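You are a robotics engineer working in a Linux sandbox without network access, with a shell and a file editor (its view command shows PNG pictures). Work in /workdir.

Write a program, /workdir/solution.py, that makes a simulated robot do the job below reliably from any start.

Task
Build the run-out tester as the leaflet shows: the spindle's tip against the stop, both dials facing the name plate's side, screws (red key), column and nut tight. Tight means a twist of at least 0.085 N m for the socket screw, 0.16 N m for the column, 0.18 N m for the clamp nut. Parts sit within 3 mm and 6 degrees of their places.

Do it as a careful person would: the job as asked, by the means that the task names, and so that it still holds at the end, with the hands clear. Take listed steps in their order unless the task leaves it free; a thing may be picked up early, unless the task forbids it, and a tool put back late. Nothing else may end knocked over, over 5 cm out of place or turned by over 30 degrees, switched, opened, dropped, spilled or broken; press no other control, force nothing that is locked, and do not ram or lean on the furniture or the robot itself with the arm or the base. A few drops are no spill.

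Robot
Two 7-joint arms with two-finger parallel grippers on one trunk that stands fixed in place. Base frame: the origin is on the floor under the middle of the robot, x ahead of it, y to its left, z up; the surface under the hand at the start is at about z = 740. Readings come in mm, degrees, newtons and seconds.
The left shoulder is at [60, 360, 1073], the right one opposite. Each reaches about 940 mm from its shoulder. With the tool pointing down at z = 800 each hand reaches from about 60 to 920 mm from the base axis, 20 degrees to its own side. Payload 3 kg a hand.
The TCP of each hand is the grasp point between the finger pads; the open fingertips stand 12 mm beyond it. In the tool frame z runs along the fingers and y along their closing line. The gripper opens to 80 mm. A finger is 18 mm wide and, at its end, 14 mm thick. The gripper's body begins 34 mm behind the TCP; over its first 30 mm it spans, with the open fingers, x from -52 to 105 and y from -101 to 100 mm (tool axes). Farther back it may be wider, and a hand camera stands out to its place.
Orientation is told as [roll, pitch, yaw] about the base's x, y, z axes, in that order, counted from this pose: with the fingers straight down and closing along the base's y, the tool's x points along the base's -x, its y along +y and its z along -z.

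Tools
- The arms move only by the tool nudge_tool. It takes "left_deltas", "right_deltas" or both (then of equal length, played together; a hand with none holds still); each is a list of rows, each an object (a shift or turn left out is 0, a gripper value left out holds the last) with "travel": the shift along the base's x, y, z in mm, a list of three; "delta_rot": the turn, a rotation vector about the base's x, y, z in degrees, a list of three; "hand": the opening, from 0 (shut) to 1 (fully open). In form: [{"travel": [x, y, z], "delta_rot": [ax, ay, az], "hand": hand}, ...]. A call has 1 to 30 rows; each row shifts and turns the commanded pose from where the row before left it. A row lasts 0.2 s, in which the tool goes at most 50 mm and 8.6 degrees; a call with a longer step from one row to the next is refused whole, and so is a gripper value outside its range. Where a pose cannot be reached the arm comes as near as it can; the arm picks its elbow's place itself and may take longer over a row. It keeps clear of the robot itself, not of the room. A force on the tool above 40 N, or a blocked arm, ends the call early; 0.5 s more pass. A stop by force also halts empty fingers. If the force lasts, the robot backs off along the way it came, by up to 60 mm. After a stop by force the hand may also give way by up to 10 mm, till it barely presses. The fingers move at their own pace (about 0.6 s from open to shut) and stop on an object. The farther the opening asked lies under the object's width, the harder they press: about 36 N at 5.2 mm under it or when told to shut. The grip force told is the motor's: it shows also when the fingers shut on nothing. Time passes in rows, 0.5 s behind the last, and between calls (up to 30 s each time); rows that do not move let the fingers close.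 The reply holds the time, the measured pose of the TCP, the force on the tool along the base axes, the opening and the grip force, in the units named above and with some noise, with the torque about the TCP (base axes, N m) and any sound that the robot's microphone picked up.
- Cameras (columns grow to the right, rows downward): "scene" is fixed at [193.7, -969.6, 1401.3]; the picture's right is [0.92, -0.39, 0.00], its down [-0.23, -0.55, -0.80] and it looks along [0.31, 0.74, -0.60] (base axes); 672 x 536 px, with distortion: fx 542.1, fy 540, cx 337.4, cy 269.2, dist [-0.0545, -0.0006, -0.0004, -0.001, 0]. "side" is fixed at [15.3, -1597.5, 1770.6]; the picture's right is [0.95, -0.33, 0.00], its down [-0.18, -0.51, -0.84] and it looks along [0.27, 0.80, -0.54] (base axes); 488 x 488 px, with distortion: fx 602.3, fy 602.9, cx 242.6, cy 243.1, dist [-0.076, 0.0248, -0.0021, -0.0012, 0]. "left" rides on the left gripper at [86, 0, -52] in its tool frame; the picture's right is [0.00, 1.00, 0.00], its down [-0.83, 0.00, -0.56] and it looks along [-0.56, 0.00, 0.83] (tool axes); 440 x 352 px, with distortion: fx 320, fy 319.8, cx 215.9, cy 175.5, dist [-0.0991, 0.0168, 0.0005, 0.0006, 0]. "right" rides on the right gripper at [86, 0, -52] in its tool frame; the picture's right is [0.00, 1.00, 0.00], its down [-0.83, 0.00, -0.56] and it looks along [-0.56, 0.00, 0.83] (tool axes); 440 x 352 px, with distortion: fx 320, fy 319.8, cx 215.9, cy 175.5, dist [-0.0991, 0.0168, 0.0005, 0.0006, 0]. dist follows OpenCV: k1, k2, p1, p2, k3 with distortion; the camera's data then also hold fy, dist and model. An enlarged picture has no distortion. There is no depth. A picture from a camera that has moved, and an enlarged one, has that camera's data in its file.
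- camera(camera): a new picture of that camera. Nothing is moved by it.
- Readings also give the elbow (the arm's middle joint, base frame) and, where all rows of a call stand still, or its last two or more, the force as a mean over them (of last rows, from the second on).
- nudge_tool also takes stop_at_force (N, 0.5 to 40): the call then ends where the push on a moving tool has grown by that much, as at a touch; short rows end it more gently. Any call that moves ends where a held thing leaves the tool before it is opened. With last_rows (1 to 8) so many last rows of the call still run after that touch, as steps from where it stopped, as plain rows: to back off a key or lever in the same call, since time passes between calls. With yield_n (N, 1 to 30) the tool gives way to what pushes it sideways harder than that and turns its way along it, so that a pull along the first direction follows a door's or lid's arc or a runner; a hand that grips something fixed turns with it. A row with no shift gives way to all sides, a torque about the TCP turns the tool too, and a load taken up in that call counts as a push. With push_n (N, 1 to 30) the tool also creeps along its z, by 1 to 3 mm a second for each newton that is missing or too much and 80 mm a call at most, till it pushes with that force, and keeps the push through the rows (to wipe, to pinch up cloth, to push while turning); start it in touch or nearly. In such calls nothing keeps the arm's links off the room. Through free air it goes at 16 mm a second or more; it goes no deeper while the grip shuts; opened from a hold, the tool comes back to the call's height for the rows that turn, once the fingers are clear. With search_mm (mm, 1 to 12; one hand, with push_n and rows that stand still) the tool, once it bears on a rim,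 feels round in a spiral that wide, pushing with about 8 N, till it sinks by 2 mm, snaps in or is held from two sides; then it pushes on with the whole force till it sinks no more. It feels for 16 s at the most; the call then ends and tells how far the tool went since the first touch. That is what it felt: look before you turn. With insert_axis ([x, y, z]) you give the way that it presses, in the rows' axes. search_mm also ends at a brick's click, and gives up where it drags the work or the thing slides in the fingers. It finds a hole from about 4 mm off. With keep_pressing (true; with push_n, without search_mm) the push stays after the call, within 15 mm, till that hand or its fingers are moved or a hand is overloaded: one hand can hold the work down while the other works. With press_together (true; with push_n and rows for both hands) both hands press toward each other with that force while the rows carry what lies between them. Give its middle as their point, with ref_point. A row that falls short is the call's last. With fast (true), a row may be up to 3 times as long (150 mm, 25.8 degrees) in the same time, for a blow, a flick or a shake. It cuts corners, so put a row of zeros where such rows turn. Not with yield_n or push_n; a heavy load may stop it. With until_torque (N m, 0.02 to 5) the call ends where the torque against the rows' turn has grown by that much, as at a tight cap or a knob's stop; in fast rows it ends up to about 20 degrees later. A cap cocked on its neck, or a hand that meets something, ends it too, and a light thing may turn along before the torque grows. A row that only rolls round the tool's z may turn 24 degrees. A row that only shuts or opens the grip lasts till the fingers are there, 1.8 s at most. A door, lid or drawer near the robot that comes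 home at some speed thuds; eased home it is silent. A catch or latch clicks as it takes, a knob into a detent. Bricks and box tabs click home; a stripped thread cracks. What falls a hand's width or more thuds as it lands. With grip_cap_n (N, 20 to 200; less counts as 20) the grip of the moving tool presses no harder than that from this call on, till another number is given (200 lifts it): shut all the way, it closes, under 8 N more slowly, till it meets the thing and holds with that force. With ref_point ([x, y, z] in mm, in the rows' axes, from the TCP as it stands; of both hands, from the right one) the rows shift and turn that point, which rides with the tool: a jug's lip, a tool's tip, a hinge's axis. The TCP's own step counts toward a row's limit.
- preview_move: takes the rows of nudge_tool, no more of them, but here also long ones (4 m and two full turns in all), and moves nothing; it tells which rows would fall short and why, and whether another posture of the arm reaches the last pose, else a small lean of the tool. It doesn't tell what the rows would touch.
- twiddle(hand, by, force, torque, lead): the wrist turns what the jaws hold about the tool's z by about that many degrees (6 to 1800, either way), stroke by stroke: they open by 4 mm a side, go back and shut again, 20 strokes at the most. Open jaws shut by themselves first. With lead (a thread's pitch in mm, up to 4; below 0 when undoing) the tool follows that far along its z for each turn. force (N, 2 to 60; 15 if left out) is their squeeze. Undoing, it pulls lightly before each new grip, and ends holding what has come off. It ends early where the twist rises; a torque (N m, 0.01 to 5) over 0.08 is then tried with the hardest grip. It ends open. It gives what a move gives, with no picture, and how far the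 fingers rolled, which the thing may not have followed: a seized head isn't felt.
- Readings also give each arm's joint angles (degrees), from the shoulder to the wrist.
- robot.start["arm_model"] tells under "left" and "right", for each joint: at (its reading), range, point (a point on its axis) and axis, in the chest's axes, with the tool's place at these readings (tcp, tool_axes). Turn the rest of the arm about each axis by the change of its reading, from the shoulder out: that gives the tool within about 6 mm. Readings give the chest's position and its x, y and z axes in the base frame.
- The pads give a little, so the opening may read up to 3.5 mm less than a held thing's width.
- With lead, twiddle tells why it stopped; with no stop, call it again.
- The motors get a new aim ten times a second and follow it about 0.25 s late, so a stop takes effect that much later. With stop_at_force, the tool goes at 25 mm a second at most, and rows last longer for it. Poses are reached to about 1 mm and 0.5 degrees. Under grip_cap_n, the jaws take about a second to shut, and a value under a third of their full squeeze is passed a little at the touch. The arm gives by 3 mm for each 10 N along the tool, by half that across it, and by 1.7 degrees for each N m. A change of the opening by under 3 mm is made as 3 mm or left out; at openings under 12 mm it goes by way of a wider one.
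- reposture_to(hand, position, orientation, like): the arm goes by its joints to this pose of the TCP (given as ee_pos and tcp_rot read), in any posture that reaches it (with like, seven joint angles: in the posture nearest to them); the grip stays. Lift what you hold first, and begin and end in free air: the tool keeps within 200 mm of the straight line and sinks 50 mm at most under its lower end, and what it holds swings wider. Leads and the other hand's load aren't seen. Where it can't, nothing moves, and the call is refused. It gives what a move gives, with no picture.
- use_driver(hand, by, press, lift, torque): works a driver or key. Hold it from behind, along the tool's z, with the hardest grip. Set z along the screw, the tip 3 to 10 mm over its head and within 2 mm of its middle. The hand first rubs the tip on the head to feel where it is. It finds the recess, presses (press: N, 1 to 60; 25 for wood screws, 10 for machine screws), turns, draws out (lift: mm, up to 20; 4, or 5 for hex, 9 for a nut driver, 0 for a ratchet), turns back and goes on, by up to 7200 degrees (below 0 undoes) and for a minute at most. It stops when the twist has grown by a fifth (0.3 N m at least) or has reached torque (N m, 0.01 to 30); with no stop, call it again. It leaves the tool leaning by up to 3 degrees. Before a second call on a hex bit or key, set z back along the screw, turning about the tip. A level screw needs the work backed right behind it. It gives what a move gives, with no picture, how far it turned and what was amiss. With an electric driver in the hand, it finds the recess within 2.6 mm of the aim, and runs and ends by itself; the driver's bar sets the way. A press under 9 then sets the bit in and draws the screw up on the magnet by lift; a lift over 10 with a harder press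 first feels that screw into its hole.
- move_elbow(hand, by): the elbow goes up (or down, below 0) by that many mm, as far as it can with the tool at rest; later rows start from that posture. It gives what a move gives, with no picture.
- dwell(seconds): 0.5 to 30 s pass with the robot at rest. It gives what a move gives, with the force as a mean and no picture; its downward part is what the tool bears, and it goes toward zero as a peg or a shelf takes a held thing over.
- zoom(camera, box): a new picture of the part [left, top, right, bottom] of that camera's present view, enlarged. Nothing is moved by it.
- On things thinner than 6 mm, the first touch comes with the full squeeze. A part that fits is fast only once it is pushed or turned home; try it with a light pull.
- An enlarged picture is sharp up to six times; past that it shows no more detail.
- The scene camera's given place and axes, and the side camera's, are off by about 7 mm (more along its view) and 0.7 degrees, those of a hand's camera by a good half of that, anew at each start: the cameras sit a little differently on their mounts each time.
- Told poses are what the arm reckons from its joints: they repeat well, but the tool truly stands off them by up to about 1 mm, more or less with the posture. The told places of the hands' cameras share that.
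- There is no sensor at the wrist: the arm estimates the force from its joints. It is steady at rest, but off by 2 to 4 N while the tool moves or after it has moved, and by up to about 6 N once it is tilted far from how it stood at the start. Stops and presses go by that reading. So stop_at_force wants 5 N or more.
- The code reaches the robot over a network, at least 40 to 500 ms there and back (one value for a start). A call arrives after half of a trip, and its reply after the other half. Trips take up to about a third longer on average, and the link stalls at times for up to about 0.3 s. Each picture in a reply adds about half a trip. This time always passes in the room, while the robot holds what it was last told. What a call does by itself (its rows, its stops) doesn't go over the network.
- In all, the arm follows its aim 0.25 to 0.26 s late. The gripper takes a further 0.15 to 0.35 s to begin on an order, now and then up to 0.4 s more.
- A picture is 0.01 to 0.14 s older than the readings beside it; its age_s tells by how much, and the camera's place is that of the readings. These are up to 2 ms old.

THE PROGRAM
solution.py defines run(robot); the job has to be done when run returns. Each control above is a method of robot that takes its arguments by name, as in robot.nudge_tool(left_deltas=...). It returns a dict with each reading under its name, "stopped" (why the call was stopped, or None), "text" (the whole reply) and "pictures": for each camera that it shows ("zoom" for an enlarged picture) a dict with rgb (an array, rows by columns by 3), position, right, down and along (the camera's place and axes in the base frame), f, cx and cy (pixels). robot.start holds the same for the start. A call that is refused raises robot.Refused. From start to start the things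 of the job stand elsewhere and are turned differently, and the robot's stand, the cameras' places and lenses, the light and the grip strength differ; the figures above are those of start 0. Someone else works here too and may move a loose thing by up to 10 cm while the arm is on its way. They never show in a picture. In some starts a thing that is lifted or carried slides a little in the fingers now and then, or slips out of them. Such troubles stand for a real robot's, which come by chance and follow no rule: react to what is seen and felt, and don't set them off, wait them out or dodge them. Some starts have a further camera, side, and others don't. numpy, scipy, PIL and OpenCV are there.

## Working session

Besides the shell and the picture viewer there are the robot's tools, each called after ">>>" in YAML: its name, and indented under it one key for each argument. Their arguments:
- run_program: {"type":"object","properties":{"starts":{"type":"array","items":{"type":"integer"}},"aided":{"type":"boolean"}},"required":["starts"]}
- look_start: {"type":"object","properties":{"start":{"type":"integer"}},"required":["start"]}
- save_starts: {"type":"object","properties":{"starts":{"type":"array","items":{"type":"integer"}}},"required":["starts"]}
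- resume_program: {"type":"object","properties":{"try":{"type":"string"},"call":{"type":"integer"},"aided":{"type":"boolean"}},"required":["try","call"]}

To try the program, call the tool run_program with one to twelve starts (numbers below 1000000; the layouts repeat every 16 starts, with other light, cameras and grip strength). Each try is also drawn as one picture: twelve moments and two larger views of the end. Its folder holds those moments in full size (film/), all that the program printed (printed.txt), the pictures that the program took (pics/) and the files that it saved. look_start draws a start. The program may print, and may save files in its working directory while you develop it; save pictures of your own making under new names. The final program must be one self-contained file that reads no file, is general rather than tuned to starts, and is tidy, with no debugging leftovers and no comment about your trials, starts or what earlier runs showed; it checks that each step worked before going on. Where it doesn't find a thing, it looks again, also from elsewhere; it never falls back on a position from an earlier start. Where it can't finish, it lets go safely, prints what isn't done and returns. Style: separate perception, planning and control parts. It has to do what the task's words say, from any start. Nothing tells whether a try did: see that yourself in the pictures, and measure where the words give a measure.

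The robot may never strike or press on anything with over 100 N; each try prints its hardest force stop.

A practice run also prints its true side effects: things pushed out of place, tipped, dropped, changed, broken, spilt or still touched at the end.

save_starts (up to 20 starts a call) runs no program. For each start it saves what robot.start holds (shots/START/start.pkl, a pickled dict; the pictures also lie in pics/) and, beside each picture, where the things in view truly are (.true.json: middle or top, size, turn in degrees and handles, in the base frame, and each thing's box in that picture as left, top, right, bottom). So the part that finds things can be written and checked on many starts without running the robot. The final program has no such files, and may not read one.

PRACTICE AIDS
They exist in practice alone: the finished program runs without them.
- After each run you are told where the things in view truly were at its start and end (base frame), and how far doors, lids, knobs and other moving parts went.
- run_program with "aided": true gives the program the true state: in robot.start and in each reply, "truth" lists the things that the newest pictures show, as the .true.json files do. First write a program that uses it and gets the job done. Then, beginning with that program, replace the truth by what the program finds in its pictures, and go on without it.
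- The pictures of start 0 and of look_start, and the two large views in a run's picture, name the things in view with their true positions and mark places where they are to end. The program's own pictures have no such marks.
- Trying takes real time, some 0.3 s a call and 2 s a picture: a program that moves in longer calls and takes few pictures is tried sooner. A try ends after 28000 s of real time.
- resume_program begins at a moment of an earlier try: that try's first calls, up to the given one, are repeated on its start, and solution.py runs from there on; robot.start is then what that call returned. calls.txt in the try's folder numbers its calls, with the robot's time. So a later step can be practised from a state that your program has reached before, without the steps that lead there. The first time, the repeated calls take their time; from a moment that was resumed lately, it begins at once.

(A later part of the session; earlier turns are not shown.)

```bash
cd /workdir && cat src/70_control.py src/75_motion.py src/88_fitting.py
```

```text
# ======================================================================================
# Control: the two arms
# ======================================================================================

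SIDES = ("left", "right")
FULL_OPENING = 80.0
CAMERA_IN_TOOL = pose((86, 0, -52), frame((-0.5623, 0, 0.8269), Y))


class Arm:
    """One arm: its last readings, the pose that it was last told, and the part that it holds."""

    def __init__(self, side, start):
        self.side, self.sign = side, 1 if side == "left" else -1
        chest = pose(start["chest position"], np.array(start["chest axes"], float).T)
        self.chain = Chain(start["arm_model"][side], chest)
        self.load = self.hold = self.pinch = None
        self.read(start)
        self.aim = self.T
        self.camera = Camera(apply(inverse(self.T), start["pictures"][side]["position"]))

    def read(self, reply):
        get = lambda name: np.array(reply[f"{self.side}_{name}"], float)
        self.T = pose(get("ee_pos"), Rotation.from_euler("xyz", get("tcp_rot"), degrees=True).as_matrix() @ DOWN)
        self.joints, self.force, self.torque = get("joint angles"), get("contact_force"), get("wrist_torque")
        self.width = float(get("grip_width"))
        if self.load:
            self.load.T = self.T @ self.hold

    def holds(self, part, T=None):
        """Notes which part the hand holds, if any, and where that is now."""
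        self.load = part
        if part:
            part.T, self.hold = T, inverse(self.T) @ T

    @property
    def grasp(self):
        return Grasp(inverse(self.hold), self.pinch, 0, True)

    @property
    def hand(self):
        return Thing(hand_kind(round(self.width)), self.T)


def rows_of(poses):
    return [{"travel": (b[:3, 3] - a[:3, 3]).round(4).tolist(),
             "delta_rot": rotvec(b[:3, :3] @ a[:3, :3].T).round(4).tolist()} for a, b in zip(poses, poses[1:])]


class Rig:
    """The robot's controls, with the arms' state kept up to date."""

    def __init__(self, robot):
        self.robot = robot
        self.arms = [Arm(side, robot.start) for side in SIDES]

    def other(self, arm):
        return self.arms[arm is self.arms[0]]

    def call(self, tool, **arguments):
        try:
            reply = getattr(self.robot, tool)(**arguments)
        except self.robot.Refused as refusal:
            raise Failure(f"{tool} was refused: {refusal}") from refusal
        if "left_ee_pos" in reply:
            for arm in self.arms:
                arm.read(reply)
        return reply

    def work(self, tool, arm, **arguments):
        """Calls a control that moves an arm by itself."""
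        reply = self.call(tool, hand=arm.side, **arguments)
        arm.aim = arm.T
        return reply

    def swing(self, arm, T, posture):
        """Turns the joints evenly to a pose, and to the posture there that is nearest to the one given."""
        angles = Rotation.from_matrix(T[:3, :3] @ DOWN).as_euler("xyz", degrees=True)
        reply = self.work("reposture_to", arm, position=T[:3, 3].tolist(), orientation=angles.tolist(), like=posture.tolist())
        if reply["stopped"] or gap(arm.T, T)[0] > 6:
            raise Failure(f"the {arm.side} arm did not arrive ({reply['stopped']})")
        arm.aim = T

    def play(self, arm, path, opening=None, **options):
        """Sends poses as rows, 30 a call; returns the last reply, which may tell of a stop."""
        for first in range(0, len(path), 30):
            poses = [arm.aim] + path[first:first + 30]
            rows = rows_of(poses)
            if opening is not None:
                rows[0]["hand"] = float(np.clip(opening / FULL_OPENING, 0, 1))
            arm.aim = poses[-1]
            reply = self.call("nudge_tool", **{arm.side + "_deltas": rows}, **options)
            astray = (np.array(gap(arm.aim, arm.T)) > (2.5, 1.2)).any() and np.linalg.norm(arm.force) < 6
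            if "on the row's line" in reply["text"]:
                arm.aim = min((T for a, b in zip(poses, poses[1:]) for T in [a] + glide(a, b, step=0.2, turn_step=0.5)),
                              key=lambda T: sum(gap(T, arm.T)))
            elif reply["stopped"] or astray or "push_n" in options:
                arm.aim = arm.T
            if reply["stopped"]:
                break
        return reply

    def grip(self, arm, opening):
        return self.play(arm, [arm.aim], opening)

    def allows(self, arm, path):
        """Whether the robot itself finds a path in reach."""
        poses = [arm.aim] + path[::-1][::len(path) // 30 + 1][::-1]
        return "every row is in reach" in self.call("preview_move", **{arm.side + "_deltas": rows_of(poses)})["text"]
# ======================================================================================
# Control: moves through the room
# ======================================================================================

BERTH = 14.0        # the room that a travelling hand keeps round itself
CRUISE_Z = 812.0    # it stays above this height, and so above any lying part that has not been seen
LEVELS = (0, 830, 865, 900, 935, 970, 1020, 1070)      # the heights at which it may swing across


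def swing_stops(poses):
    """The numbers of the poses that a swing is sent to: the robot takes it in one go only if it is fairly straight."""
    points = np.array(poses)[:, :3, 3]
    stray = np.linalg.norm(points - np.linspace(points[0], points[-1], len(points)), axis=1).max()
    sink = points[[0, -1], 2].min() - points[:, 2].min()
    return [-1] if stray < 170 and sink < 35 else [len(poses) // 2, -1]


class Mover:
    """Takes the hands from pose to pose without touching anything."""

    def __init__(self, rig, world):
        self.rig, self.world = rig, world

    def room(self, arm, *but):
        """The room that everything but its own load leaves an arm."""
        other = self.rig.other(arm)
        things = [thing for thing in self.world.things(arm.load, *but) if thing.kind.colour != SOFT]
        return Room(things + self.world.unseen() + [other.hand], other.chain.links(other.joints))

    @staticmethod
    def clearance(room, arm, T):
        free = room.around(hand_shape(arm.width), T, BERTH)
        return min(free, room.around(arm.load.shape, T @ arm.hold, BERTH)) if arm.load else free

    def routes(self, arm, room, goal, like):
        """Clear routes, the lowest first: the pose to rise to, and the postures and poses of the swing from there."""
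        chain = arm.chain
        ends = [(T, min(self.clearance(room, arm, T) - 1, 3.0)) for T in (arm.aim, goal)]
        corners = np.vstack([hand_shape(arm.width).corners] + ([apply(arm.hold, arm.load.shape.corners)] if arm.load else []))

        def clear(T):
            away = [np.linalg.norm(T[:2, 3] - end[:2, 3]) + gap(T, end)[1] for end, _ in ends]
            needed = min([BERTH] + [free + 0.25 * distance for distance, (_, free) in zip(away, ends)])
            return (min(away) < 40 or apply(T, corners)[:, 2].min() > CRUISE_Z) and self.clearance(room, arm, T) >= needed

        def way_up(T, q, free, level):
            """The pose and the posture at a level over an end. A load is lifted away from the bench's edge."""
            ways = [Z + 0.7 * X] if arm.load and T is arm.aim and self.world.near_edge(T[:3, 3]) else []
            for way in ways + [Z] + [-T[:3, 2]] * int(T[2, 2] < -0.4):
                path = glide(T, shifted(T, way * max(level - T[2, 3], 0) / way[2]), 16)
                top = chain.trace(q, [T] + path[::-3][::-1])
                if top is not None and all(self.clearance(room, arm, P) >= free for P in path):
                    return path[-1], top
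            return None

        for level in LEVELS:
            if level and level < min(arm.aim[2, 3], goal[2, 3]) + 10:
                continue
            tops = [way_up(T, q, free, level) for (T, free), q in zip(ends, (arm.joints, like))]
            if all(tops):
                (start, first), (end, last) = tops
                postures = np.linspace(first, last, 2 + int(np.max(np.abs(last - first) / (1.5, 1.5, 2, 2, 5, 5, 7))))
                poses = chain.forward(postures)[0]
                if all(map(clear, poses)) and all(room.around_links(chain.links(q)) > 0 for q in postures[::-4]):
                    yield start, postures, [*poses[:-1], end]

    def travel(self, arm, goal, like=None, then=None):
        """Goes to a pose, in a posture much like the one given; makes sure that the pose then is in reach from there."""
        room = self.room(arm)
        like = room.posture(arm.chain, goal) if like is None else like
        if like is None:
            raise Failure("a pose is out of reach")
        route = next(self.routes(arm, room, goal, like), None)
        if route is None:
            raise Failure("no clear way was found")
        start, postures, poses = route
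        self.go_straight(arm, start)
        for stop in swing_stops(poses):
            self.rig.swing(arm, poses[stop], postures[stop])
        self.go_straight(arm, goal)
        if then is not None and not self.rig.allows(arm, glide(arm.aim, then)):
            raise Failure("the last stretch is out of reach")

    def go_straight(self, arm, goal):
        if max(gap(arm.aim, goal)) > 0.5 and not (self.slide(arm, goal, 40.0) and gap(arm.T, goal)[0] < 6):
            raise Failure(f"the {arm.side} arm did not arrive")

    def slide(self, arm, goal, step=15.0, force=None):
        """Goes straight to a pose, step mm a row, or till it meets that force; tells whether it got there."""
        options = {"stop_at_force": force} if force else {}
        return not self.rig.play(arm, glide(arm.aim, goal, step=step), **options)["stopped"]

    def settle(self, arm, goal):
        """Comes down to a pose, and on the way makes up for what the arm stands off its aim."""
        for rise in (3, 0):
            lag = arm.aim @ inverse(arm.T)
            self.slide(arm, shifted(lag @ goal, rise * Z), 6.0)

    def rise(self, arm):
        """Lifts the hand straight up till it and its load are clear of everything."""
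        room = self.room(arm)
        heights = [z for z in range(20, 160, 10) if self.clearance(room, arm, shifted(arm.aim, z * Z)) > 10]
        return self.slide(arm, shifted(arm.aim, (heights[0] if heights else 60) * Z), 12.0)

    def park(self, arm):
        """Takes an arm up and out of the other's way."""
        posture = np.array([-20, -45, 0, 130, 0, 95, np.clip(arm.joints[6], -135, 45)])
        if np.abs(arm.joints - posture)[:6].max() > 15:
            self.travel(arm, arm.chain.forward(posture[None])[0][0], posture)
# ======================================================================================
# Control: putting parts in, and tightening them
# ======================================================================================

HOVER = 10.0        # how far a part hangs over the first touch while it is looked at


@dataclass(eq=False)
class Seat:
    """Where a part goes, in the base's frame.

    entry: how far it goes down after it could first touch; thread: how far it is then screwed in;
    mates: the kinds of parts that guide it."""
    kind: Kind
    T: np.ndarray
    entry: float
    thread: float = 0.0
    mates: tuple = ()
    part: Thing = None

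    @property
    def loose(self):
        """The part's pose before it is screwed in."""
        return shifted(self.T, self.thread * Z)


class Fitter:
    def __init__(self, rig, world, mover, eyes, handler):
        self.rig, self.world, self.mover, self.eyes, self.handler = rig, world, mover, eyes, handler

    def bring(self, part, fixture, goals, entry, mates=(), coaxial=False):
        """Brings a part over one of some poses in a fixture's frame; returns the contact that puts it there."""
        places = lambda: [fixture.T @ T for T in goals]
        for _ in range(4):
            arm = self.handler.fetch(part, places(), entry + HOVER, coaxial)
            contact = self.handler.planner.put(arm, places(), entry + HOVER)
            if contact is None:
                continue
            self.mover.park(self.rig.other(arm))
            self.mover.travel(arm, shifted(contact.T, (entry + HOVER) * Z), contact.posture, contact.T)
            self.handler.check_hold(arm)
            G = self.eyes.line_up(arm, fixture, inverse(fixture.T) @ contact.part_pose, mates)
            if (np.array(gap(G @ inverse(arm.hold), contact.T)) < (4, 3)).all():
                return replace(contact, grasp=arm.grasp, part_pose=G)
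        raise Failure(f"the {part.kind.name} could not be brought to its place")

    def lower(self, contact, entry, slack=1.6):
        """Lets a part down to its place, feeling for the way in where it bears on a rim."""
        arm, part = contact.arm, contact.arm.load
        left = lambda: arm.T[2, 3] - contact.T[2, 3]
        self.mover.settle(arm, shifted(contact.T, (entry + 3) * Z))
        self.mover.slide(arm, shifted(arm.aim, -(left() + 1) * Z), 2.0, 8.0)
        for _ in range(3):
            before = left()
            if before < slack:
                return
            self.rig.play(arm, [arm.aim] * 3, push_n=12, search_mm=4, insert_axis=[0, 0, -1])
            if left() > before - 1:
                break
        if left() > slack:
            self.mover.slide(arm, shifted(arm.aim, (entry + HOVER - left()) * Z), 4.0)
            raise Failure(f"the {part.kind.name} did not go in")

    def release(self, contact, seat):
        """Lets go of a part at its seat and makes sure that it stays there."""
        arm, part = contact.arm, contact.arm.load
        self.handler.let_go(arm, contact.opening)
        if not self.eyes.finds_at(arm, part, contact.part_pose):
            raise Failure(f"the {part.kind.name} does not sit in its place")
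        self.world.built.append(part)
        seat.part = part

    def put_in(self, part, seat, coaxial=False):
        mates = [other for other in self.world.built if other.kind in seat.mates]
        contact = self.bring(part, self.world.base, same_poses(part.kind, seat.loose), seat.entry, mates, coaxial)
        self.lower(contact, seat.entry)
        return contact
```

```bash
cd /workdir && cat src/80_looking.py
```

```text
# ======================================================================================
# Perception on the move: where the hands look from, and what they look for
# ======================================================================================

SURE = 0.45     # the least rating at which a part counts as seen from close by
HELD = 0.4      # the least edge score at which a part is taken to be in the hand as expected


def camera_pose(point, distance, yaw, pitch):
    """The tool pose at which its camera looks at a point; at pitch 34 it looks straight down."""
    R = tool_rotation(yaw, pitch)
    return pose(point - R @ apply(CAMERA_IN_TOOL, distance * Z), R)


def ball(centre, radius):
    return centre + radius * directions(24)


class Eyes:
    """Keeps the world up to date by the hands' cameras."""

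    def __init__(self, rig, world, mover):
        self.rig, self.world, self.mover = rig, world, mover

    def view(self, arm, points=None):
        """A picture by an arm's camera; with points, enlarged to hold just them."""
        if points is None:
            picture = self.rig.call("camera", camera=arm.side)["pictures"][arm.side]
        else:
            lens = self.rig.robot.start["pictures"][arm.side]
            size = np.array(np.shape(lens["rgb"])[1::-1])
            q = apply(inverse(arm.T @ CAMERA_IN_TOOL @ arm.camera.mount), points)
            pixels = np.clip(q[:, :2] / np.maximum(q[:, 2:], 20) * lens["f"] + (lens["cx"], lens["cy"]), 0, size)
            half = size / 2 * np.clip(((np.ptp(pixels, axis=0) + 10) / size).max(), 1 / 6, 1)
            middle = np.clip((pixels.min(0) + pixels.max(0)) / 2, half, size - half)
            box = np.rint([*(middle - half), *(middle + half)]).astype(int).tolist()
            picture = self.rig.call("zoom", camera=arm.side, box=box)["pictures"]["zoom"]
        return View(picture, arm.camera, [arm.hand, self.rig.other(arm).hand])

    def arm_for(self, point):
        """The arm that is to look at a point: an empty one on that side. The other gets out of its way."""
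        arm = min(self.rig.arms, key=lambda each: 1000 * bool(each.load) + abs(point[1] - 300 * each.sign)
                  + 0.25 * np.linalg.norm(each.T[:3, 3] - point))
        self.mover.park(self.rig.other(arm))
        return arm

    def go_and_see(self, arm, points, distance, earlier=(), but=(), pitches=(0, 17, -20, -35)):
        """Takes the camera to where it sees most of some points, and from another side than the earlier views."""
        centre, room, options = points.mean(0), self.mover.room(arm), []
        things = [thing for thing in self.world.things(*but) if np.linalg.norm(thing.centre - centre) < thing.shape.radius + 200]
        for yaw, pitch, far in itertools.product(range(0, 360, 30), pitches, (1, 1.3)):
            T = camera_pose(centre, far * distance, yaw, pitch)
            if arm.chain.cramped(T):
                continue
            eye = apply(T, CAMERA_IN_TOOL[:3, 3])
            hidden = np.any([thing.shape.hides(apply(inverse(thing.T), points), apply(inverse(thing.T), eye), 1.0)
                             for thing in things], axis=0)
            novelty = min([angle_between(eye - centre, view.eye - centre) for view in earlier] + [50])
            options.append((3 * np.mean(hidden) - novelty / 25 + gap(arm.T, T)[1] / 220 + 2 * far - min(pitch, 0) / 25, T))
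        tried = []
        for cost, T in sorted(options, key=lambda option: option[0]):
            if len(tried) < 6 and self.mover.clearance(room, arm, T) >= BERTH:
                q = room.posture(arm.chain, T)
                tried += [] if q is None else [(cost + arm.chain.strain(q), T)]
        for _, T in sorted(tried, key=lambda option: option[0]):
            with contextlib.suppress(Failure):
                return self.mover.travel(arm, T)
        raise Failure("a place cannot be looked at")

    def views_of(self, arm, points, distance, count, enlarged=False, but=()):
        views = []
        for _ in range(count):
            self.go_and_see(arm, points, distance, views, but)
            views.append(self.view(arm, points if enlarged else None))
        return views

    def overview(self, arm, point, distance, pitch=34):
        """A wide picture of a point, as nearly from above, or at that pitch, as the arm's reach allows."""
        goals = [camera_pose(np.array(point, float), distance, 0, pitch - less) for less in (0, 10, 20, 30)]
        easy = [T for T in goals if any(arm.chain.strain(arm.chain.postures(T)[:1]) < 1)]
        self.mover.travel(arm, (easy + goals[-1:])[0])
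        return self.view(arm)

    # ---- the first look round

    def survey(self):
        """Finds the boards, the base and the things behind them, and learns how the cameras sit."""
        world, arms = self.world, self.rig.arms
        views = [self.overview(arm, (520, 290 * arm.sign, TABLE_Z), 520) for arm in arms]
        for view in views:
            view.camera.balance(view.rgb)
        views += [self.overview(arm, (770, 300 * arm.sign, TABLE_Z), 600, pitch=2) for arm in arms]
        self.find_boards(views)
        self.find_scenery(views)
        self.find_base(views)
        close = []
        for board in world.boards:
            arm = self.arm_for(board.centre)
            close.append([self.overview(arm, board.T[:3, 3], 420)])
            for _ in range(2):
                self.go_and_see(arm, apply(board.T, rectangle((-80, 80), (-80, 80), 60)), 380, close[-1], pitches=(6,))
                close[-1].append(self.view(arm))
        for arm in arms[::1 if arm is arms[0] else -1]:
            self.mover.park(self.rig.other(arm))
            views += self.views_of(arm, apply(world.base.T, rectangle((-80, 80), (-60, 60), 1)), 260, 3)
        self.calibrate(views + close[0] + close[1])
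        for board in world.boards:
            missing = [part for part in world.parts if HOME[part.kind] is board.kind]
            near = lambda points: world.on_bench(points) & (board.shape.distance(apply(inverse(board.T), points)) < 110)
            self.find(missing, min(close, key=lambda three: np.linalg.norm(three[0].eye - board.centre)), near)

    def find_boards(self, views):
        for x in (400, 640, None):
            boards = []
            for _ in range(2):
                boards += filter(None, [find_fixture(VEE_BOARD, views, BOARD_Z, np.arange(0, 180, 2.5), boards)])
            if len(boards) == 2:
                self.world.boards = boards
                return
            if x:
                views += [self.overview(arm, (x, 260 * arm.sign, TABLE_Z), 560) for arm in self.rig.arms]
        raise Failure("the boards with the parts were not found")

    def find_scenery(self, views):
        boards = self.world.boards
        leaflet = find_fixture(LEAFLET, views, TABLE_Z, np.arange(-125, -54, 2.5), boards)
        cloth = find_cloth(views, min(board.centre[0] for board in boards) + 60)
        self.world.scenery = list(filter(None, (leaflet, cloth)))

    def find_base(self, views):
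        between = np.mean([board.T[:3, 3] for board in self.world.boards], axis=0)
        for shift in ((0, 0, 0), (80, 0, 0), (-80, 0, 0), (0, 150, 0), (0, -150, 0)):
            views.append(self.overview(self.arm_for(between + shift), between + shift, 480))
            base = find_fixture(BASE, views[-1:], BASE_Z, np.arange(0, 180, 3), self.world.boards)
            if base and base.score > 1.3 and views[-1].inside(views[-1].project(base.T[:3, 3]), 70):
                self.world.base.T = base.T
                return
        raise Failure("the base was not found")

    def calibrate(self, views):
        """Fits the base, the boards and the cameras' mounts to all views together."""
        world = self.world
        for reaches in ((10, 7, 5, 4, 3), (4, 3, 2, 1.5, 1.2)):
            things = [world.base] + world.boards
            priors = [lying_flat(pose((*thing.T[:2, 3], z), thing.T[:3, :3]))
                      for thing, z in zip(things, (BASE_Z, BOARD_Z, BOARD_Z))]
            fit(things, views, reaches, things, priors, [arm.camera for arm in self.rig.arms], stride=2)
            world.base.T = identify([world.base], [BASE], views)[0].T
            world.boards = identify(world.boards, [VEE_BOARD, GAUGE_BOARD], views)
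        for thing in world.scenery:
            if thing.kind is LEAFLET:
                fit([thing], views, (10, 6, 4, 2), world.things(), [lying_flat(thing.T)])

    # ---- loose parts

    def evidence(self, views, *but):
        fixtures = [thing for thing in self.world.fixtures if thing.kind.colour != SOFT]
        return Evidence(views, fixtures, self.world.known(*but))

    def find(self, missing, views, allowed):
        evidence = self.evidence(views)
        evidence.find(missing, allowed, self.world.holders)
        for part in missing:
            if part.T is not None:
                self.world.set_down(part)
        return evidence

    def confirm(self, part, point=None):
        """Looks closely at a part, or for it at a point; tells whether it is there. Its neighbours are fitted too."""
        world, kind = self.world, part.kind
        point = part.centre if point is None else point
        arm, views = self.arm_for(point), []
        target = ball(point, 0.4 * kind.shape.radius) if part.T is None else apply(part.T, some(kind.shape.spots[0], 40))
        for count in (2, 3):
            while len(views) < count:
                self.go_and_see(arm, target, 210 + 0.4 * kind.shape.radius, views, (part,))
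                views.append(self.view(arm, ball(point, kind.shape.radius + 22)))
            evidence = self.evidence(views, part)
            rated = [] if part.T is None else [evidence.polish(kind, *evidence.settle(kind, part.T))]
            rated += [(score + 0.15, T) for score, T in (evidence.settle(kind, T, True) for T in world.holders(kind)
                                                         if np.linalg.norm(apply(T, kind.shape.centre) - point) < 15)]
            if not rated or rated[0][0] < SURE + 0.15:
                near = lambda points: np.linalg.norm(points - point, axis=1) < kind.shape.radius + 25
                rated += evidence.search(kind, near, most=2)
            score, T = max(rated, key=lambda entry: entry[0], default=(0, None))
            if score > SURE + 0.1 or score < FOUND - 0.1:
                break
        if score < SURE - 0.1:
            return False
        part.T, part.score = T, score
        near = [other for other in world.loose() if other.T is not None and other is not self.rig.other(arm).load
                and np.linalg.norm(other.centre - point) < kind.shape.radius + other.shape.radius + 15]
        fit(near, views, (2, 1.2, 0.8), world.things(), [Prior(other.T, (1.5,) * 3, (3,) * 3) for other in near])
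        for other in near:
            world.set_down(other)
        return True

    def locate(self, part):
        """Makes sure where a part is; if it is not where it was, searches round there and then everywhere."""
        world = self.world
        if part.T is not None and self.confirm(part):
            return
        spots = [] if part.T is None else [(np.array([*part.centre[:2], BOARD_Z]), 340)]
        part.T, looked_at = None, []
        fixtures = sorted(world.boards + [world.base], key=lambda thing: (thing.kind is not HOME[part.kind], thing.kind is not BASE))
        for thing in fixtures:
            spots += [(thing.T[:3, 3], 380)] + [(p, 270) for p in apply(thing.T, rectangle((-95, 95), (-100, 100), 0))]
        for centre, distance in spots:
            with contextlib.suppress(Failure):
                views = self.views_of(self.arm_for(centre), centre + rectangle((-60, 60), (-60, 60), 25), distance, 3)
                self.forget_moved(views)
                missing = [part] + [other for other in world.loose() if other.T is None and other is not part]
                evidence = self.find(missing, views, world.on_bench)
                if part.T is not None and self.confirm(part):
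                    return
                part.T = None
                for point in evidence.places(part.kind, world.on_bench, 3):
                    if all(np.linalg.norm(point - other) > 15 for other in looked_at):
                        looked_at.append(point)
                        if self.confirm(part, point):
                            return
        raise Failure(f"the {part.kind.name} was not found")

    def forget_moved(self, views):
        """Drops the poses of loose parts that these views would show but do not."""
        for part in self.world.loose():
            if part.T is not None and all(part is not arm.load for arm in self.rig.arms):
                evidence = self.evidence(views, part)
                if evidence.rate(part)[1] > 1.5 and evidence.settle(part.kind, part.T, True)[0] < FOUND - 0.15:
                    part.T = None

    def sight(self, arm, part):
        """Fits a part to one more look, from where the hand is about to take it."""
        views = [self.view(arm, ball(part.centre, part.shape.radius + 10))]
        seen, others = Thing(part.kind, part.T), self.world.things(part)
        fit([seen], views, (4, 2.5, 1.5, 0.8), others, [Prior(part.T, (0.8,) * 3, (1.2,) * 3)])
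        distance, angle = unlike(part.kind, seen.T, part.T)
        score, share = self.evidence(views, part).rate(seen, True)
        if share > 0.25 and (distance > 4 or angle > 8 or score < FOUND - 0.1):
            raise Failure(f"the {part.kind.name} is not where it was")
        part.T, part.score = (seen.T if share > 0.25 else part.T), score

    # ---- parts in the hand, and where they go

    def in_hand(self, arm, views=None):
        """Fits the part that a hand holds; it may have slid or turned between the pads."""
        part, others, axes = arm.load, self.world.things(arm.load), arm.T[:3, :3]
        views = views or [self.view(arm, ball(part.centre, part.shape.radius + 6))]

        def attempt(dx, dz, angle, doubt):
            thing = Thing(part.kind, arm.T @ pose((dx, 0, dz), turn(Y, angle)) @ arm.hold)
            prior = Prior(thing.T, (0.8 * doubt, 0.2, 0.6 * doubt), (0.3, 1.5 * doubt, 0.3), axes, arm.T[:3, 3])
            fit([thing], views, (3, 2, 1.2, 0.7), others, [prior])
            return edge_score(thing, views, others)[0] - 0.01 * np.hypot(dx, dz) - 0.003 * abs(angle) - 0.02 * doubt, thing.T

        rated = [attempt(0, 0, 0, 1), attempt(0, 0, 0, 3)]
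        if max(score for score, _ in rated) < HELD:
            rated += [attempt(*start, 3) for start in itertools.product((0, -5, 5), (0, 5), (0, -8, 8, -18, 18))]
        part.score, T = max(rated, key=lambda entry: entry[0])
        arm.holds(part, T)

    def refit(self, fixture, views):
        """Fits the base or a board to some close views."""
        world = self.world
        seen, others = Thing(fixture.kind, fixture.T), world.things(fixture)
        fit([seen], views, (4, 2.5, 1.5, 0.8), others, [Prior(seen.T, (1.5, 1.5, 0.5), (0.15, 0.15, 0.6))])
        fixture.score = edge_score(seen, views, others)[0]
        if fixture.score < 0.2:
            raise Failure(f"the {fixture.kind.name} is not where it was")
        world.move(fixture, seen.T)

    def offset(self, things, views, point):
        """How far some built-in things stand off their places, near a point."""
        seen = [Thing(thing.kind, thing.T) for thing in things]
        fit(seen, views, (2, 1.2, 0.7), self.world.things(*things) + seen,
            [Prior(thing.T, (0.8, 0.8, 0.3), (0.6,) * 3) for thing in things])
        shifts = [apply(new.T @ inverse(old.T), point) - point for new, old in zip(seen, things)]
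        return np.mean(shifts, axis=0) * (1, 1, 0)

    def line_up(self, arm, fixture, goal, mates):
        """Looks at a held part and at its goal in a fixture's frame; returns the pose that the part is to take."""
        part = arm.load
        corners = apply(part.T, part.shape.corners)
        foot = corners[corners[:, 2] < corners[:, 2].min() + 3].mean(0) - HOVER * Z
        views = [self.view(arm), self.view(arm, np.vstack([corners, ball(foot, 22)]))]
        self.in_hand(arm, views)
        self.refit(fixture, views)
        G = shifted(fixture.T @ goal, self.offset(mates, views, foot) if mates else 0)
        return pose(G[:3, 3], aligning(part.T[:3, 2], G[:3, 2]) @ part.T[:3, :3]) if part.kind.round else G

    def finds_at(self, arm, part, T):
        """Whether a part that the hand has just let go of stands at a pose."""
        part.T = T
        views = [self.view(arm, ball(part.centre, part.shape.radius + 8))]
        seen, others = Thing(part.kind, T), self.world.things(part)
        fit([seen], views, (3, 2, 1.2), others, [Prior(T, (1.0,) * 3, (2.0,) * 3)])
        part.score, share = edge_score(seen, views, others)
        distance, angle = unlike(part.kind, seen.T, T)
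        return share < 0.2 or (part.score > 0.22 and distance < 3 and angle < 6)
```

```bash
cd /workdir && cat src/85_handling.py dev/dry.py dev/debug.py dev/x_exp.py dev/par.sh dev/lib.py
```

```text
# ======================================================================================
# Control: taking parts, passing them from hand to hand, and laying them down
# ======================================================================================

FROM_THE_OPEN = 8.0     # what a plan costs at most for a part that lies in the open


class Handler:
    def __init__(self, rig, world, mover, eyes):
        self.rig, self.world, self.mover, self.eyes = rig, world, mover, eyes
        self.planner = Planner(world, rig.arms)
        self.shunned = []

    def fetch(self, part, goals, rise, coaxial=False):
        """Gets a part into a hand that can put it at one of the goals, and returns that hand's arm."""
        for arm in self.rig.arms:
            if arm.load is part:
                if (arm.grasp.coaxial or not coaxial) and self.planner.put(arm, goals, rise):
                    return arm
                plan = self.planner.pass_on(arm, goals, rise, coaxial)
                if plan:
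                    return self.hand_over(part, plan)
            if arm.load:
                self.put_down(arm)
        plan = self.uncover(part, goals, rise, coaxial)
        self.pick(part, plan.take)
        return self.hand_over(part, plan) if plan.give else plan.take.arm

    def uncover(self, part, goals, rise, coaxial):
        """Finds a part and moves what is in the way, or the part itself, till there is a good plan for it."""
        moved = []
        while len(moved) < 5:
            self.eyes.locate(part)
            others = [other for other in self.world.loose() if other.T is not None and other not in moved + [part]
                      and other.kind is not KEY]
            on_top = lying_on(part, others)
            if on_top:
                moved.append(on_top[0])
                self.eyes.locate(on_top[0])
                self.lay_aside(on_top[0])
                continue
            plan = self.planner.plan(part, goals, rise, coaxial, self.shunned)
            if plan and (plan.cost < FROM_THE_OPEN + 2 or part in moved):
                return plan
            limit = plan.cost - FROM_THE_OPEN if plan else np.inf
            neighbours = [] if plan else [other for other in sorted(others, key=part.distance_to) if part.distance_to(other) < 40]
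            nuisance = next((each for each in [part] + neighbours if moved.count(each) < 2 and self.lay_aside(each, limit)), None)
            if nuisance:
                moved.append(nuisance)
            elif plan:
                return plan
            else:
                break
        raise Failure(f"no grasp of the {part.kind.name} was found")

    def lay_aside(self, part, limit=np.inf):
        """Moves a part into the open; tells whether there was a way to that costs less than limit."""
        plan = self.planner.aside(part, self.shunned)
        if plan is None or plan.cost > limit:
            return False
        self.pick(part, plan.take)
        self.lay_down(plan.put)
        return True

    def pick(self, part, contact):
        arm = contact.arm
        self.mover.park(self.rig.other(arm))
        self.rig.grip(arm, contact.opening)
        self.mover.travel(arm, backed(contact.T, STAND_OFF), contact.posture, contact.T)
        before = part.T
        self.eyes.sight(arm, part)
        self.world.set_down(part)
        self.close_in(part, contact, shifted(contact.T, (part.T @ inverse(before) @ contact.T - contact.T)[:3, 3]))
        self.mover.rise(arm)
        self.check_hold(arm)
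        if not contact.grasp.rough:
            self.eyes.in_hand(arm)

    def close_in(self, part, contact, T):
        """Goes straight in to the tool pose T and shuts the jaws on the part."""
        arm, width = contact.arm, contact.grasp.width
        self.mover.slide(arm, backed(T, 22))
        self.mover.slide(arm, shifted(T, (arm.aim[:3, 3] - arm.T[:3, 3]) * (1, 1, 0)), 4.0, 10.0)
        if gap(arm.T, T)[0] < 3:
            self.rig.grip(arm, 0)
            if (2 if contact.grasp.rough else width - 3.8) < arm.width < width + 2.5:
                missed = apply(inverse(arm.T), T[:3, 3]) * (1, 0, 1)
                arm.pinch = arm.width if contact.grasp.rough else width
                return arm.holds(part, arm.T @ pose(missed) @ inverse(contact.grasp.T))
            self.rig.grip(arm, contact.opening)
        self.shunned.append((arm, contact.T))
        self.mover.slide(arm, backed(arm.aim, STAND_OFF))
        raise Failure(f"the {part.kind.name} was missed")

    def check_hold(self, arm):
        """Raises Failure, and notes where to look for the part, if the hand has lost it."""
        part = arm.load
        if arm.width < max(min(arm.pinch - 4.5, 0.5 * arm.pinch), 1.5):
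            arm.holds(None)
            part.T = shifted(part.T, (BOARD_Z + 8 - part.centre[2]) * Z)
            raise Failure(f"the {part.kind.name} has slipped out")

    def hand_over(self, part, plan):
        giver, taker = plan.give.arm, plan.receive.arm
        self.mover.park(taker)
        self.rig.grip(taker, plan.receive.opening)
        self.mover.travel(giver, plan.give.T, plan.give.posture)
        self.check_hold(giver)
        self.eyes.in_hand(giver)
        target = lambda: part.T @ inverse(plan.give.part_pose) @ plan.receive.T
        if self.mover.room(taker, part).around(hand_shape(plan.receive.opening), target(), 2) < 0.5:
            raise Failure(f"the {part.kind.name} has slid in the fingers")
        self.mover.travel(taker, backed(target(), STAND_OFF), plan.receive.posture, target())
        self.check_hold(giver)
        self.eyes.sight(taker, part)
        giver.holds(part, part.T)
        self.close_in(part, plan.receive, target())
        self.let_go(giver, plan.give.opening)
        self.mover.park(giver)
        self.check_hold(taker)
        self.eyes.in_hand(taker)
        return taker

    def let_go(self, arm, opening):
        self.rig.grip(arm, opening)
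        arm.holds(None)
        self.mover.slide(arm, backed(arm.aim, 15), 5.0)
        self.mover.slide(arm, backed(arm.aim, STAND_OFF - 15))

    def lay_down(self, contact):
        arm = contact.arm
        self.mover.travel(arm, shifted(contact.T, 30 * Z), contact.posture, contact.T)
        self.mover.slide(arm, shifted(contact.T, 12 * Z))
        self.mover.slide(arm, shifted(contact.T, -0.5 * Z), 2.0, 6.0)
        self.let_go(arm, contact.opening)

    def put_down(self, arm):
        """Lays what a hand holds in the open."""
        self.mover.park(self.rig.other(arm))
        contact = self.planner.put(arm, resting_places(self.world, arm.load), 20)
        if contact is None:
            raise Failure(f"no place was found for the {arm.load.kind.name}")
        self.lay_down(contact)
"""Dry robot: kinematics only; perception is taken as right."""
import sys,time,types,os,traceback; sys.path.insert(0,'/workdir/dev'); from lib import *
S=load(); import sol; from sol import *
KINDS={k.name:k for k in PARTS+(BASE,VEE_BOARD,GAUGE_BOARD)}
VERB=int(os.environ.get('V',0))
class Dry:
    class Refused(Exception): pass
    def __init__(s,n):
        s.start=dict(survey(n)['start']); 
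        if 'pictures' not in s.start or 'left' not in s.start['pictures']: s.start['pictures']={}
        s.arms=None; s.t=0; s.calls=0; s.pics=0; s.repost=0; s.bad=[]
        for side in SIDES:
            T=pose(s.start[side+'_ee_pos'],DOWN); s.start['pictures'][side]=dict(position=apply(T,CAMERA_IN_TOOL[:3,3]))
        s.a={side:Arm(side,s.start) for side in SIDES}; s.meet=None
    def reply(s,stopped=None,text=''):
        r=dict(stopped=stopped,text=text,t=s.t); s.calls+=1
        for side,a in s.a.items():
            r.update({side+'_ee_pos':a.T[:3,3],side+'_tcp_rot':Rotation.from_matrix(a.T[:3,:3]@DOWN).as_euler('xyz',degrees=True),side+'_joint angles':a.joints,side+'_contact_force':[0,0,0],side+'_wrist_torque':[0,0,0],side+'_grip_width':a.width,side+'_mean force':[0,0,0]})
        return r
    def nudge_tool(s,ref_point=None,**k):
        side='left' if 'left_deltas' in k else 'right'; a=s.a[side]
        assert len(k[side+'_deltas'])<=30
        for row in k[side+'_deltas']:
            rv=np.array(row.get('delta_rot',[0,0,0.])); assert np.linalg.norm(row.get('travel',0))<=50.001 and (np.linalg.norm(rv)<=8.6 or np.linalg.norm(np.cross(rv,a.T[:3,2]))<.3 and np.linalg.norm(rv)<=24),row
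            a.T=pose(a.T[:3,3]+row.get('travel',0),Rotation.from_rotvec(rv,degrees=True).as_matrix()@a.T[:3,:3]); s.t+=.2
            (a.joints,),(left,)=a.chain.follow(a.joints[None],a.T,5)
            if left>3: s.bad.append(f'short {left:.0f}')
            if 'hand' in row: a.width=80*row['hand'] or s.meet or 0.
        s.t+=.8; return s.reply()
    def preview_move(s,**k): s.calls+=1; return dict(text='every row is in reach')
    def reposture_to(s,hand,position,orientation,like):
        a=s.a[hand]; p0=a.T[:3,3]; a.T=pose(position,Rotation.from_euler('xyz',orientation,degrees=True).as_matrix()@DOWN); q=a.chain.follow(np.array([like]),a.T,8)[0][0]; s.t+=.9+max(np.abs(q-a.joints).max()/40,np.linalg.norm(p0-position)/300); a.joints=q; s.repost+=1; return s.reply()
def world_of(n):
    th,mo=pickle.load(open(f'/workdir/data/fix{n}.pkl','rb')); th=[Thing(KINDS[k],T) for k,T in th]
    w=World(); w.base=th[0]; w.boards=th[1:3]; w.parts=th[3:]
    for p in w.parts:
        if p.T is not None: w.set_down(p)
    return w
def _view(s,arm,points=None): s.rig.robot.pics+=1; return types.SimpleNamespace(eye=apply(arm.T,CAMERA_IN_TOOL[:3,3]))
def _confirm(s,part,point=None):
    arm=s.arm_for(part.centre); s.views_of(arm,apply(part.T,some(part.shape.spots[0],40)),210+.4*part.shape.radius,2,but=(part,)); return True
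Eyes.view=_view; Eyes.confirm=_confirm; Eyes.sight=lambda s,a,p:None; Eyes.in_hand=lambda s,a,v=None:None; Eyes.refit=lambda s,f,v:None
Eyes.offset=lambda s,t,v,p:0
def _fa(s,a,p,T): p.T=T; return True
Eyes.finds_at=_fa
_ci=Handler.close_in
def ci(s,part,c,T): s.rig.robot.meet=c.grasp.width; return _ci(s,part,c,T)
Handler.close_in=ci
def d(c): return f"{c.arm.side[0]} w{c.grasp.width:.0f} o{c.opening:.0f} lean{angle_between(c.T[:3,2],-Z):.0f} c{c.cost:.1f}"
def pl(p): return 'None' if p is None else f"{p.cost:.1f} {d(p.take)} | {d(p.put)}"+(f" HO lean{angle_between(p.give.T[:3,2],-Z):.0f}" if p.give else '')
NOTES=[]
def wrap(cls,name,after):
    f=getattr(cls,name)
    def g(s,*a,**k):
        t=time.time(); r=f(s,*a,**k); after(r,time.time()-t,*a); return r
    setattr(cls,name,g)
wrap(Planner,'plan',lambda r,t,part,*a: (VERB or r is None or r.cost>float(os.environ.get('C',6))) and NOTES.append(f'plan {part.kind.name} tilt{angle_between(part.T[:3,2],Z):.0f} {t:.0f}s '+pl(r)))
wrap(Planner,'aside',lambda r,t,part,*a: NOTES.append(f'aside {part.kind.name} {t:.0f}s '+pl(r)+(' rough' if r and r.take.grasp.rough else '')))
wrap(Planner,'pass_on',lambda r,t,*a: NOTES.append('pass_on '+pl(r)))
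SEATS=[Seat(VEE,pose((x,VEE_Y,-5)),5) for x in POCKET_XS]+[Seat(SCREW,pose((x,SCREW_Y,-11.6)),9.4,6.6) for x in POCKET_XS]+[
 Seat(ROD,pose((*ROD_XY,-14)),14),Seat(STOP,pose((*STOP_XY,-14)),14),Seat(SPINDLE,pose((-64,VEE_Y,27.66),frame(X,Z)),6),
 Seat(COLUMN,pose((*COLUMN_XY,0)),0,12.5),Seat(SLEEVE,pose((*COLUMN_XY,12)),82),Seat(ARM,pose((*COLUMN_XY,62)),32),Seat(WASHER,pose((*COLUMN_XY,74)),20),Seat(NUT,pose((*COLUMN_XY,82)),0,12),
 Seat(DIAL,pose((-29,VEE_Y,100)),42),Seat(DIAL,pose((17,VEE_Y,100)),42)]
def setup(n):
    robot=Dry(n); rig=Rig(robot); w=world_of(n); mover=Mover(rig,w); eyes=Eyes(rig,w,mover); h=Handler(rig,w,mover,eyes); return robot,rig,w,mover,eyes,h,Fitter(rig,w,mover,eyes,h)
if __name__=='__main__':
  for n in map(int,sys.argv[1:]):
    robot,rig,w,mover,eyes,h,f=setup(n); t0=time.time(); print('== layout',n,flush=True)
    for seat in SEATS:
        ps=[p for p in w.loose(seat.kind) if p.T is not None]
        if not ps: print('  missing',seat.kind.name); continue
        part=ps[0]
        for k in range(3):
            try: f.release(f.put_in(part,seat,seat.kind in (COLUMN,NUT)),seat); break
            except Failure as e: NOTES.append(f'FAIL {seat.kind.name}: {e} @'+'>'.join(x.name for x in traceback.extract_tb(e.__traceback__)[2:] if x.name not in ('g','ci')))
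        else:
            for a in rig.arms: a.holds(None)
            w.built.append(part)
        part.T=w.base.T@seat.T
        for x in NOTES+robot.bad[:1]: print('  ',x,flush=True)
        NOTES.clear(); robot.bad.clear()
    print(f'   sim {robot.t:.0f}s calls {robot.calls} pics {robot.pics} repost {robot.repost} cpu {time.time()-t0:.0f}',flush=True)
# ---- development only
import pickle, time, traceback, resource
_KINDS={k.name:k for k in PARTS+(BASE,VEE_BOARD,GAUGE_BOARD,LEAFLET)}
_LOG=open('log.txt','w'); _N=[0]; _T=[0.0]; _VIEWS=[]
def log(*a):
    print(f'[{_N[0]} t{_T[0]:.0f} c{time.process_time():.0f}]',*a,file=_LOG,flush=True)
def _fmt(T): return f'{T[:3,3].round(1).tolist()} z{T[:3,2].round(2).tolist()} yaw{heading(T[:3,0]):.0f}'
_call=Rig.call
def _logged_call(self,tool,**k):
    try: r=_call(self,tool,**k)
    except Failure as f:
        _N[0]+=1; log('REFUSED',f); raise
    _N[0]+=1; _T[0]=r.get('t',_T[0])
    txt=' | '.join(l for l in r['text'].split('\n') if l and not l.startswith(('left_','right_','chest','t:')) and 'joints allow' not in l).replace('the commanded pose now lies on the row\'s line, as far along as the tool got','').replace('the force on the tool changed by as much as was asked','FORCE').replace('the commanded pose is now the measured one','')
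    opts={a:b for a,b in k.items() if not a.endswith('deltas')}
    if tool in('camera','zoom') or 'every row is in reach' in txt: return r
    side=k.get('hand') or ('left' if 'left_deltas' in k else 'right'); a=self.arms[side=='right']
    if tool=='reposture_to': opts={}
    if r.get('stopped') or set(opts)-{'stop_at_force'} or tool not in('nudge_tool','reposture_to') or txt or np.linalg.norm(a.force)>7:
        log('   ',tool,side[0],len(k.get(side+'_deltas',[])),opts,'F',a.force.round(1).tolist(),'Tz',a.torque[2],'w',a.width,'z',a.T[2,3].round(1),'yaw',round(heading(-a.T[:3,0])),'::',txt[:600])
    return r
Rig.call=_logged_call
def _things(w): return [(t.kind.name if t.kind.colour!=SOFT else t.shape.corners,t.T) for t in w.fixtures+w.parts]
_view=Eyes.view
def _logged_view(self,arm,points=None):
    v=_view(self,arm,points)
    pic=dict(rgb=cv2.imencode('.png',v.rgb)[1],position=v.told[:3,3],right=v.told[:3,0],down=v.told[:3,1],along=v.told[:3,2],f=v.f[0],fy=v.f[1],cx=v.c[0],cy=v.c[1],dist=v.dist)
    with open('views.pkl','ab') as f: pickle.dump(dict(n=_N[0],pic=pic,side=arm.side,place=arm.camera.place,mount=arm.camera.mount,bench=arm.camera.bench,hands=[(a.width,a.T) for a in self.rig.arms],things=_things(self.world),nb=len(self.world.boards)),f)
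    return v
Eyes.view=_logged_view
def _wrap(cls,name,after=None,before=None):
    f=getattr(cls,name)
    def g(self,*a,**k):
        if before: before(self,*a,**k)
        try: r=f(self,*a,**k)
        except Failure as e:
            log('  !',name,e); raise
        if after: after(self,r,*a,**k)
        return r
    setattr(cls,name,g)
_wrap(Eyes,'confirm',lambda s,r,part,point=None: log('confirm',part.kind.name,r,f'{part.score:.2f}',None if point is None else point.round(),part.T is not None and _fmt(pose(part.centre,part.T[:3,:3]))))
_wrap(Eyes,'find_base',lambda s,r,v: log('base',_fmt(s.world.base.T),[(t.kind.name,round(float(t.score),2),t.T[:2,3].round().tolist(),round(heading(t.T[:3,0]))) for t in s.world.boards+s.world.scenery]))
_wrap(Eyes,'survey',lambda s,r: log('survey',_fmt(s.world.base.T),[(p.kind.name[:6],round(float(p.score),2)) for p in s.world.parts],'MB',resource.getrusage(0).ru_maxrss//1000))
_wrap(Mover,'travel')
def save_state(rig,world,tag,**extra):
    log('STATE',tag)
    idx=lambda p: None if p is None else world.parts.index(p)
    pickle.dump(dict(n=_N[0],start=dict(rig.robot.start),things=_things(world),built=[idx(p) for p in world.built],
        places=[a.camera.place for a in rig.arms],arms=[(a.camera.mount,a.camera.bench,idx(a.load),a.hold,a.aim,a.pinch) for a in rig.arms],extra=extra),open(f'state_{_N[0]}.pkl','wb'))
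def _thing(k,T): return Thing(_KINDS[k] if isinstance(k,str) else Kind('rag',Shape(8,SOFT).solid(k),SOFT),T)
def load_world(d):
    th=[_thing(*t) for t in d['things']]; w=World(); n=len(w.parts); nb=d.get('nb',2)
    w.base,w.boards,w.scenery,w.parts=th[0],th[1:1+nb],th[1+nb:-n],th[-n:]; w.built=[w.parts[i] for i in d.get('built',[])]
    return w
def load_state(robot,path):
    d=pickle.load(open(path,'rb')); now=robot.start; _N[0]=d['n']
    class Proxy:
        start={**d['start'],**{k:v for k,v in now.items() if k not in('pictures','arm_model')}}
        def __getattr__(s,n): return getattr(robot,n)
    rig=Rig(Proxy()); w=load_world(d)
    for a,(m,b,l,h,aim,a.pinch) in zip(rig.arms,d['arms']):
        a.camera.mount,a.camera.bench,a.load,a.hold,a.aim=m,b,None if l is None else w.parts[l],h,aim
    for a,pl in zip(rig.arms,d.get('places',[CAMERA_IN_TOOL[:3,3]]*2)): a.camera.place=pl
    return rig,w,d['extra']
def _c(c): return f"{c.arm.side[0]} w{c.grasp.width:.0f} o{c.opening:.0f} lean{angle_between(c.T[:3,2],-Z):.0f} c{c.cost:.1f} G{c.grasp.T[:3,3].round().tolist()}"
def _pl(pl): return 'None' if pl is None else f'{pl.cost:.1f} {_c(pl.take)} | {_c(pl.put)}'+(f' | HO lean{angle_between(pl.give.T[:3,2],-Z):.0f} {pl.give.T[:3,3].round()}' if pl.give else '')
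_wrap(Planner,'plan',lambda s,r,part,*a,**k: log('plan',part.kind.name,_pl(r)))
_wrap(Planner,'aside',lambda s,r,part,*a,**k: log('aside',part.kind.name,_pl(r)))
_B={}
_wrap(Eyes,'sight',lambda s,r,arm,part: log('sight',f'{part.score:.2f}',arm.T[:3,:3].T.dot(part.centre-apply(_B['T'],part.shape.centre)).round(1),np.round(unlike(part.kind,part.T,_B['T'])[1],1)),lambda s,arm,part:_B.update(T=part.T))
_wrap(Eyes,'in_hand',lambda s,r,arm,v=None: log('in_hand',f'{arm.load.score:.2f}',apply(arm.hold@inverse(_B['h']),0*Z).round(1).tolist(),rotvec(arm.hold[:3,:3]@_B['h'][:3,:3].T).round(1)),lambda s,arm,v=None:_B.update(h=arm.hold))
_wrap(Eyes,'refit',lambda s,r,f,v: log('refit',f'{f.score:.2f}',(f.T-_B['b'])[:3,3].round(1),rotvec(f.T[:3,:3]@_B['b'][:3,:3].T).round(2)),lambda s,f,v:_B.update(b=f.T))
_wrap(Eyes,'finds_at',lambda s,r,arm,part,T: log('finds_at',part.kind.name,r,f'{part.score:.2f}'))
_wrap(Fitter,'lower',lambda s,r,c,*a,**k: log('lowered',(c.arm.T-c.T)[:3,3].round(1),rotvec(c.arm.T[:3,:3]@c.T[:3,:3].T).round(1),'F',c.arm.force.round(1)))
_wrap(Planner,'pass_on',lambda s,r,arm,*a,**k: log('pass_on',_pl(r)))
np.set_printoptions(suppress=True)
_wrap(Eyes,'offset',lambda s,r,th,v,p: th and log('offset',r.round(2)))
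_wrap(Handler,'close_in',lambda s,r,part,c,T: log('gripped w',c.arm.width,'missed',apply(inverse(c.arm.T),T[:3,3]).round(1),'F',c.arm.force.round(1)))
def run(robot):
    rig,world=Rig(robot),World(); mover=Mover(rig,world); eyes=Eyes(rig,world,mover); h=Handler(rig,world,mover,eyes); f=Fitter(rig,world,mover,eyes,h)
    def attempt(step):
        for k in range(3):
            try: return step()
            except Failure as e:
                log('FAIL',e)
                for a in rig.arms:
                    if a.load:
                        with contextlib.suppress(Failure): h.check_hold(a)
        raise Failure('gave up')
    def pickpart(kind): return next((a.load for a in rig.arms if a.load and a.load.kind is kind),None) or min(world.loose(kind),key=lambda p:p.T is None)
    def put(seat):
        log('=====',seat.kind.name)
        attempt(lambda: f.release(f.put_in(pickpart(seat.kind),seat),seat))
    try:
        eyes.survey(); save_state(rig,world,'surveyed')
        if int(robot.start['left_ee_pos'][0]*10)%2==0 or MODE=='A':
            pass
        if MODE=='A':
            for x in POCKET_XS: put(Seat(VEE,pose((x,VEE_Y,-5)),5))
            seats=[Seat(SCREW,pose((x,SCREW_Y,-11.6)),9.4,6.6,(VEE,)) for x in POCKET_XS]
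            for s in seats: put(s)
            key=world.loose(KEY)[0]; s=seats[0]
            c=attempt(lambda: f.bring(key,world.base,[pose((POCKET_XS[0],SCREW_Y,17),turn(Z,a)) for a in range(0,360,30)],0,[s.part],True)); arm=c.arm
            mover.settle(arm,shifted(c.T,6*Z)); log('hold',arm.hold[:3,3],arm.hold[:3,2]); save_state(rig,world,'key over screw',side=arm.side)
            for k in range(2):
                rig.work('use_driver',arm,by=3600,press=10,lift=5,torque=0.2); eyes.view(arm,ball(s.part.centre,25))
        else:
            put(Seat(ROD,pose((*ROD_XY,-14)),14)); put(Seat(STOP,pose((*STOP_XY,-14)),14))
            s=Seat(COLUMN,pose((*COLUMN_XY,0)),0,12.5); col=world.loose(COLUMN)[0]
            c=attempt(lambda: f.bring(col,world.base,same_poses(COLUMN,s.loose),0,(),True)); arm=c.arm
            mover.settle(arm,shifted(c.T,4*Z)); log('hold',arm.hold[:3,3],arm.hold[:3,2]); save_state(rig,world,'column over hole',side=arm.side)
            mover.slide(arm,shifted(arm.aim,-12*Z),1.5,8.0); log('left',arm.T[2,3]-c.T[2,3])
            rig.work('twiddle',arm,by=90,force=20,torque=0.3,lead=1.5); eyes.view(arm)
            rig.work('twiddle',arm,by=360,force=20,torque=0.3,lead=1.5); eyes.view(arm)
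    except Exception: log(traceback.format_exc())
    log('end MB',resource.getrusage(0).ru_maxrss//1000)
#!/bin/bash
# par.sh script args...: runs half of the args on each cpu
export OMP_NUM_THREADS=1 OPENBLAS_NUM_THREADS=1
s=$1; shift; a=("$@"); h=$(( (${#a[@]}+1)/2 ))
python $s "${a[@]:0:$h}" > /tmp/o1 2>&1 &
python $s "${a[@]:$h}" > /tmp/o2 2>&1
wait; cat /tmp/o1 /tmp/o2
import sys, glob, pickle, json, numpy as np, cv2
def load(upto='99'):
    src=''.join(open(f).read()+'\n\n' for f in sorted(glob.glob('/workdir/src/*.py')) if f.split('/')[-1][:2]<=upto)
    open('/tmp/_sol.py','w').write(src)
    g={'__name__':'sol'}
    import types; m=types.ModuleType('sol'); sys.modules['sol']=m
    exec(compile(src,'/tmp/_sol.py','exec'),m.__dict__)
    return m
def draw(view,things,k=2,others=(),crop=None,size=300):
    import sol
    im=view.rgb; off=np.zeros(2)
    if crop is not None:
        c=view.project(crop[0]); h=crop[1]*view.scale(crop[0]); k=size/(2*h); off=c-h
        im=cv2.warpAffine(im,np.array([[k,0,-k*off[0]],[0,k,-k*off[1]]]),(size,size),flags=cv2.INTER_CUBIC)
    else: im=cv2.resize(im,None,fx=k,fy=k,interpolation=cv2.INTER_CUBIC); off=np.array([.5/k-.5]*2)
    im=im.copy()
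    cols=[(255,0,0),(0,255,0),(0,255,255),(255,0,255),(255,255,0)]
    for i,t in enumerate(things):
        if t.T is None: continue
        p,_=t.shape.outline(sol.apply(sol.inverse(t.T),view.eye)); p=sol.apply(t.T,p)
        for q in view.project(p[view.sees(p,[o for o in others if o is not t])]):
            q=(q-off)*k; cv2.circle(im,(int(q[0]*16),int(q[1]*16)),10,cols[i%5],-1,cv2.LINE_AA,4)
    return im
def grid(ims,cols,out='/tmp/m.png'):
    H=max(i.shape[0] for i in ims);W=max(i.shape[1] for i in ims)
    M=np.zeros((H*((len(ims)+cols-1)//cols),W*cols,3),np.uint8)
    for k,i in enumerate(ims): M[H*(k//cols):H*(k//cols)+i.shape[0],W*(k%cols):W*(k%cols)+i.shape[1]]=i
    cv2.imwrite(out,M[:,:,::-1])
def survey(n):
    f=glob.glob(f'/workdir/runs/00[78]_start{16+n}/log.pkl')[0]
    return pickle.load(open(f,'rb'))
def truth(n):
    out=[]
    for f in sorted(glob.glob(f'/workdir/shots/{n%16}/pics/*.true.json')):
        for t in json.load(open(f))['things']:
            if not any(t['name']==o['name'] and t['centre']==o['centre'] for o in out): out.append(t)
    return out
```

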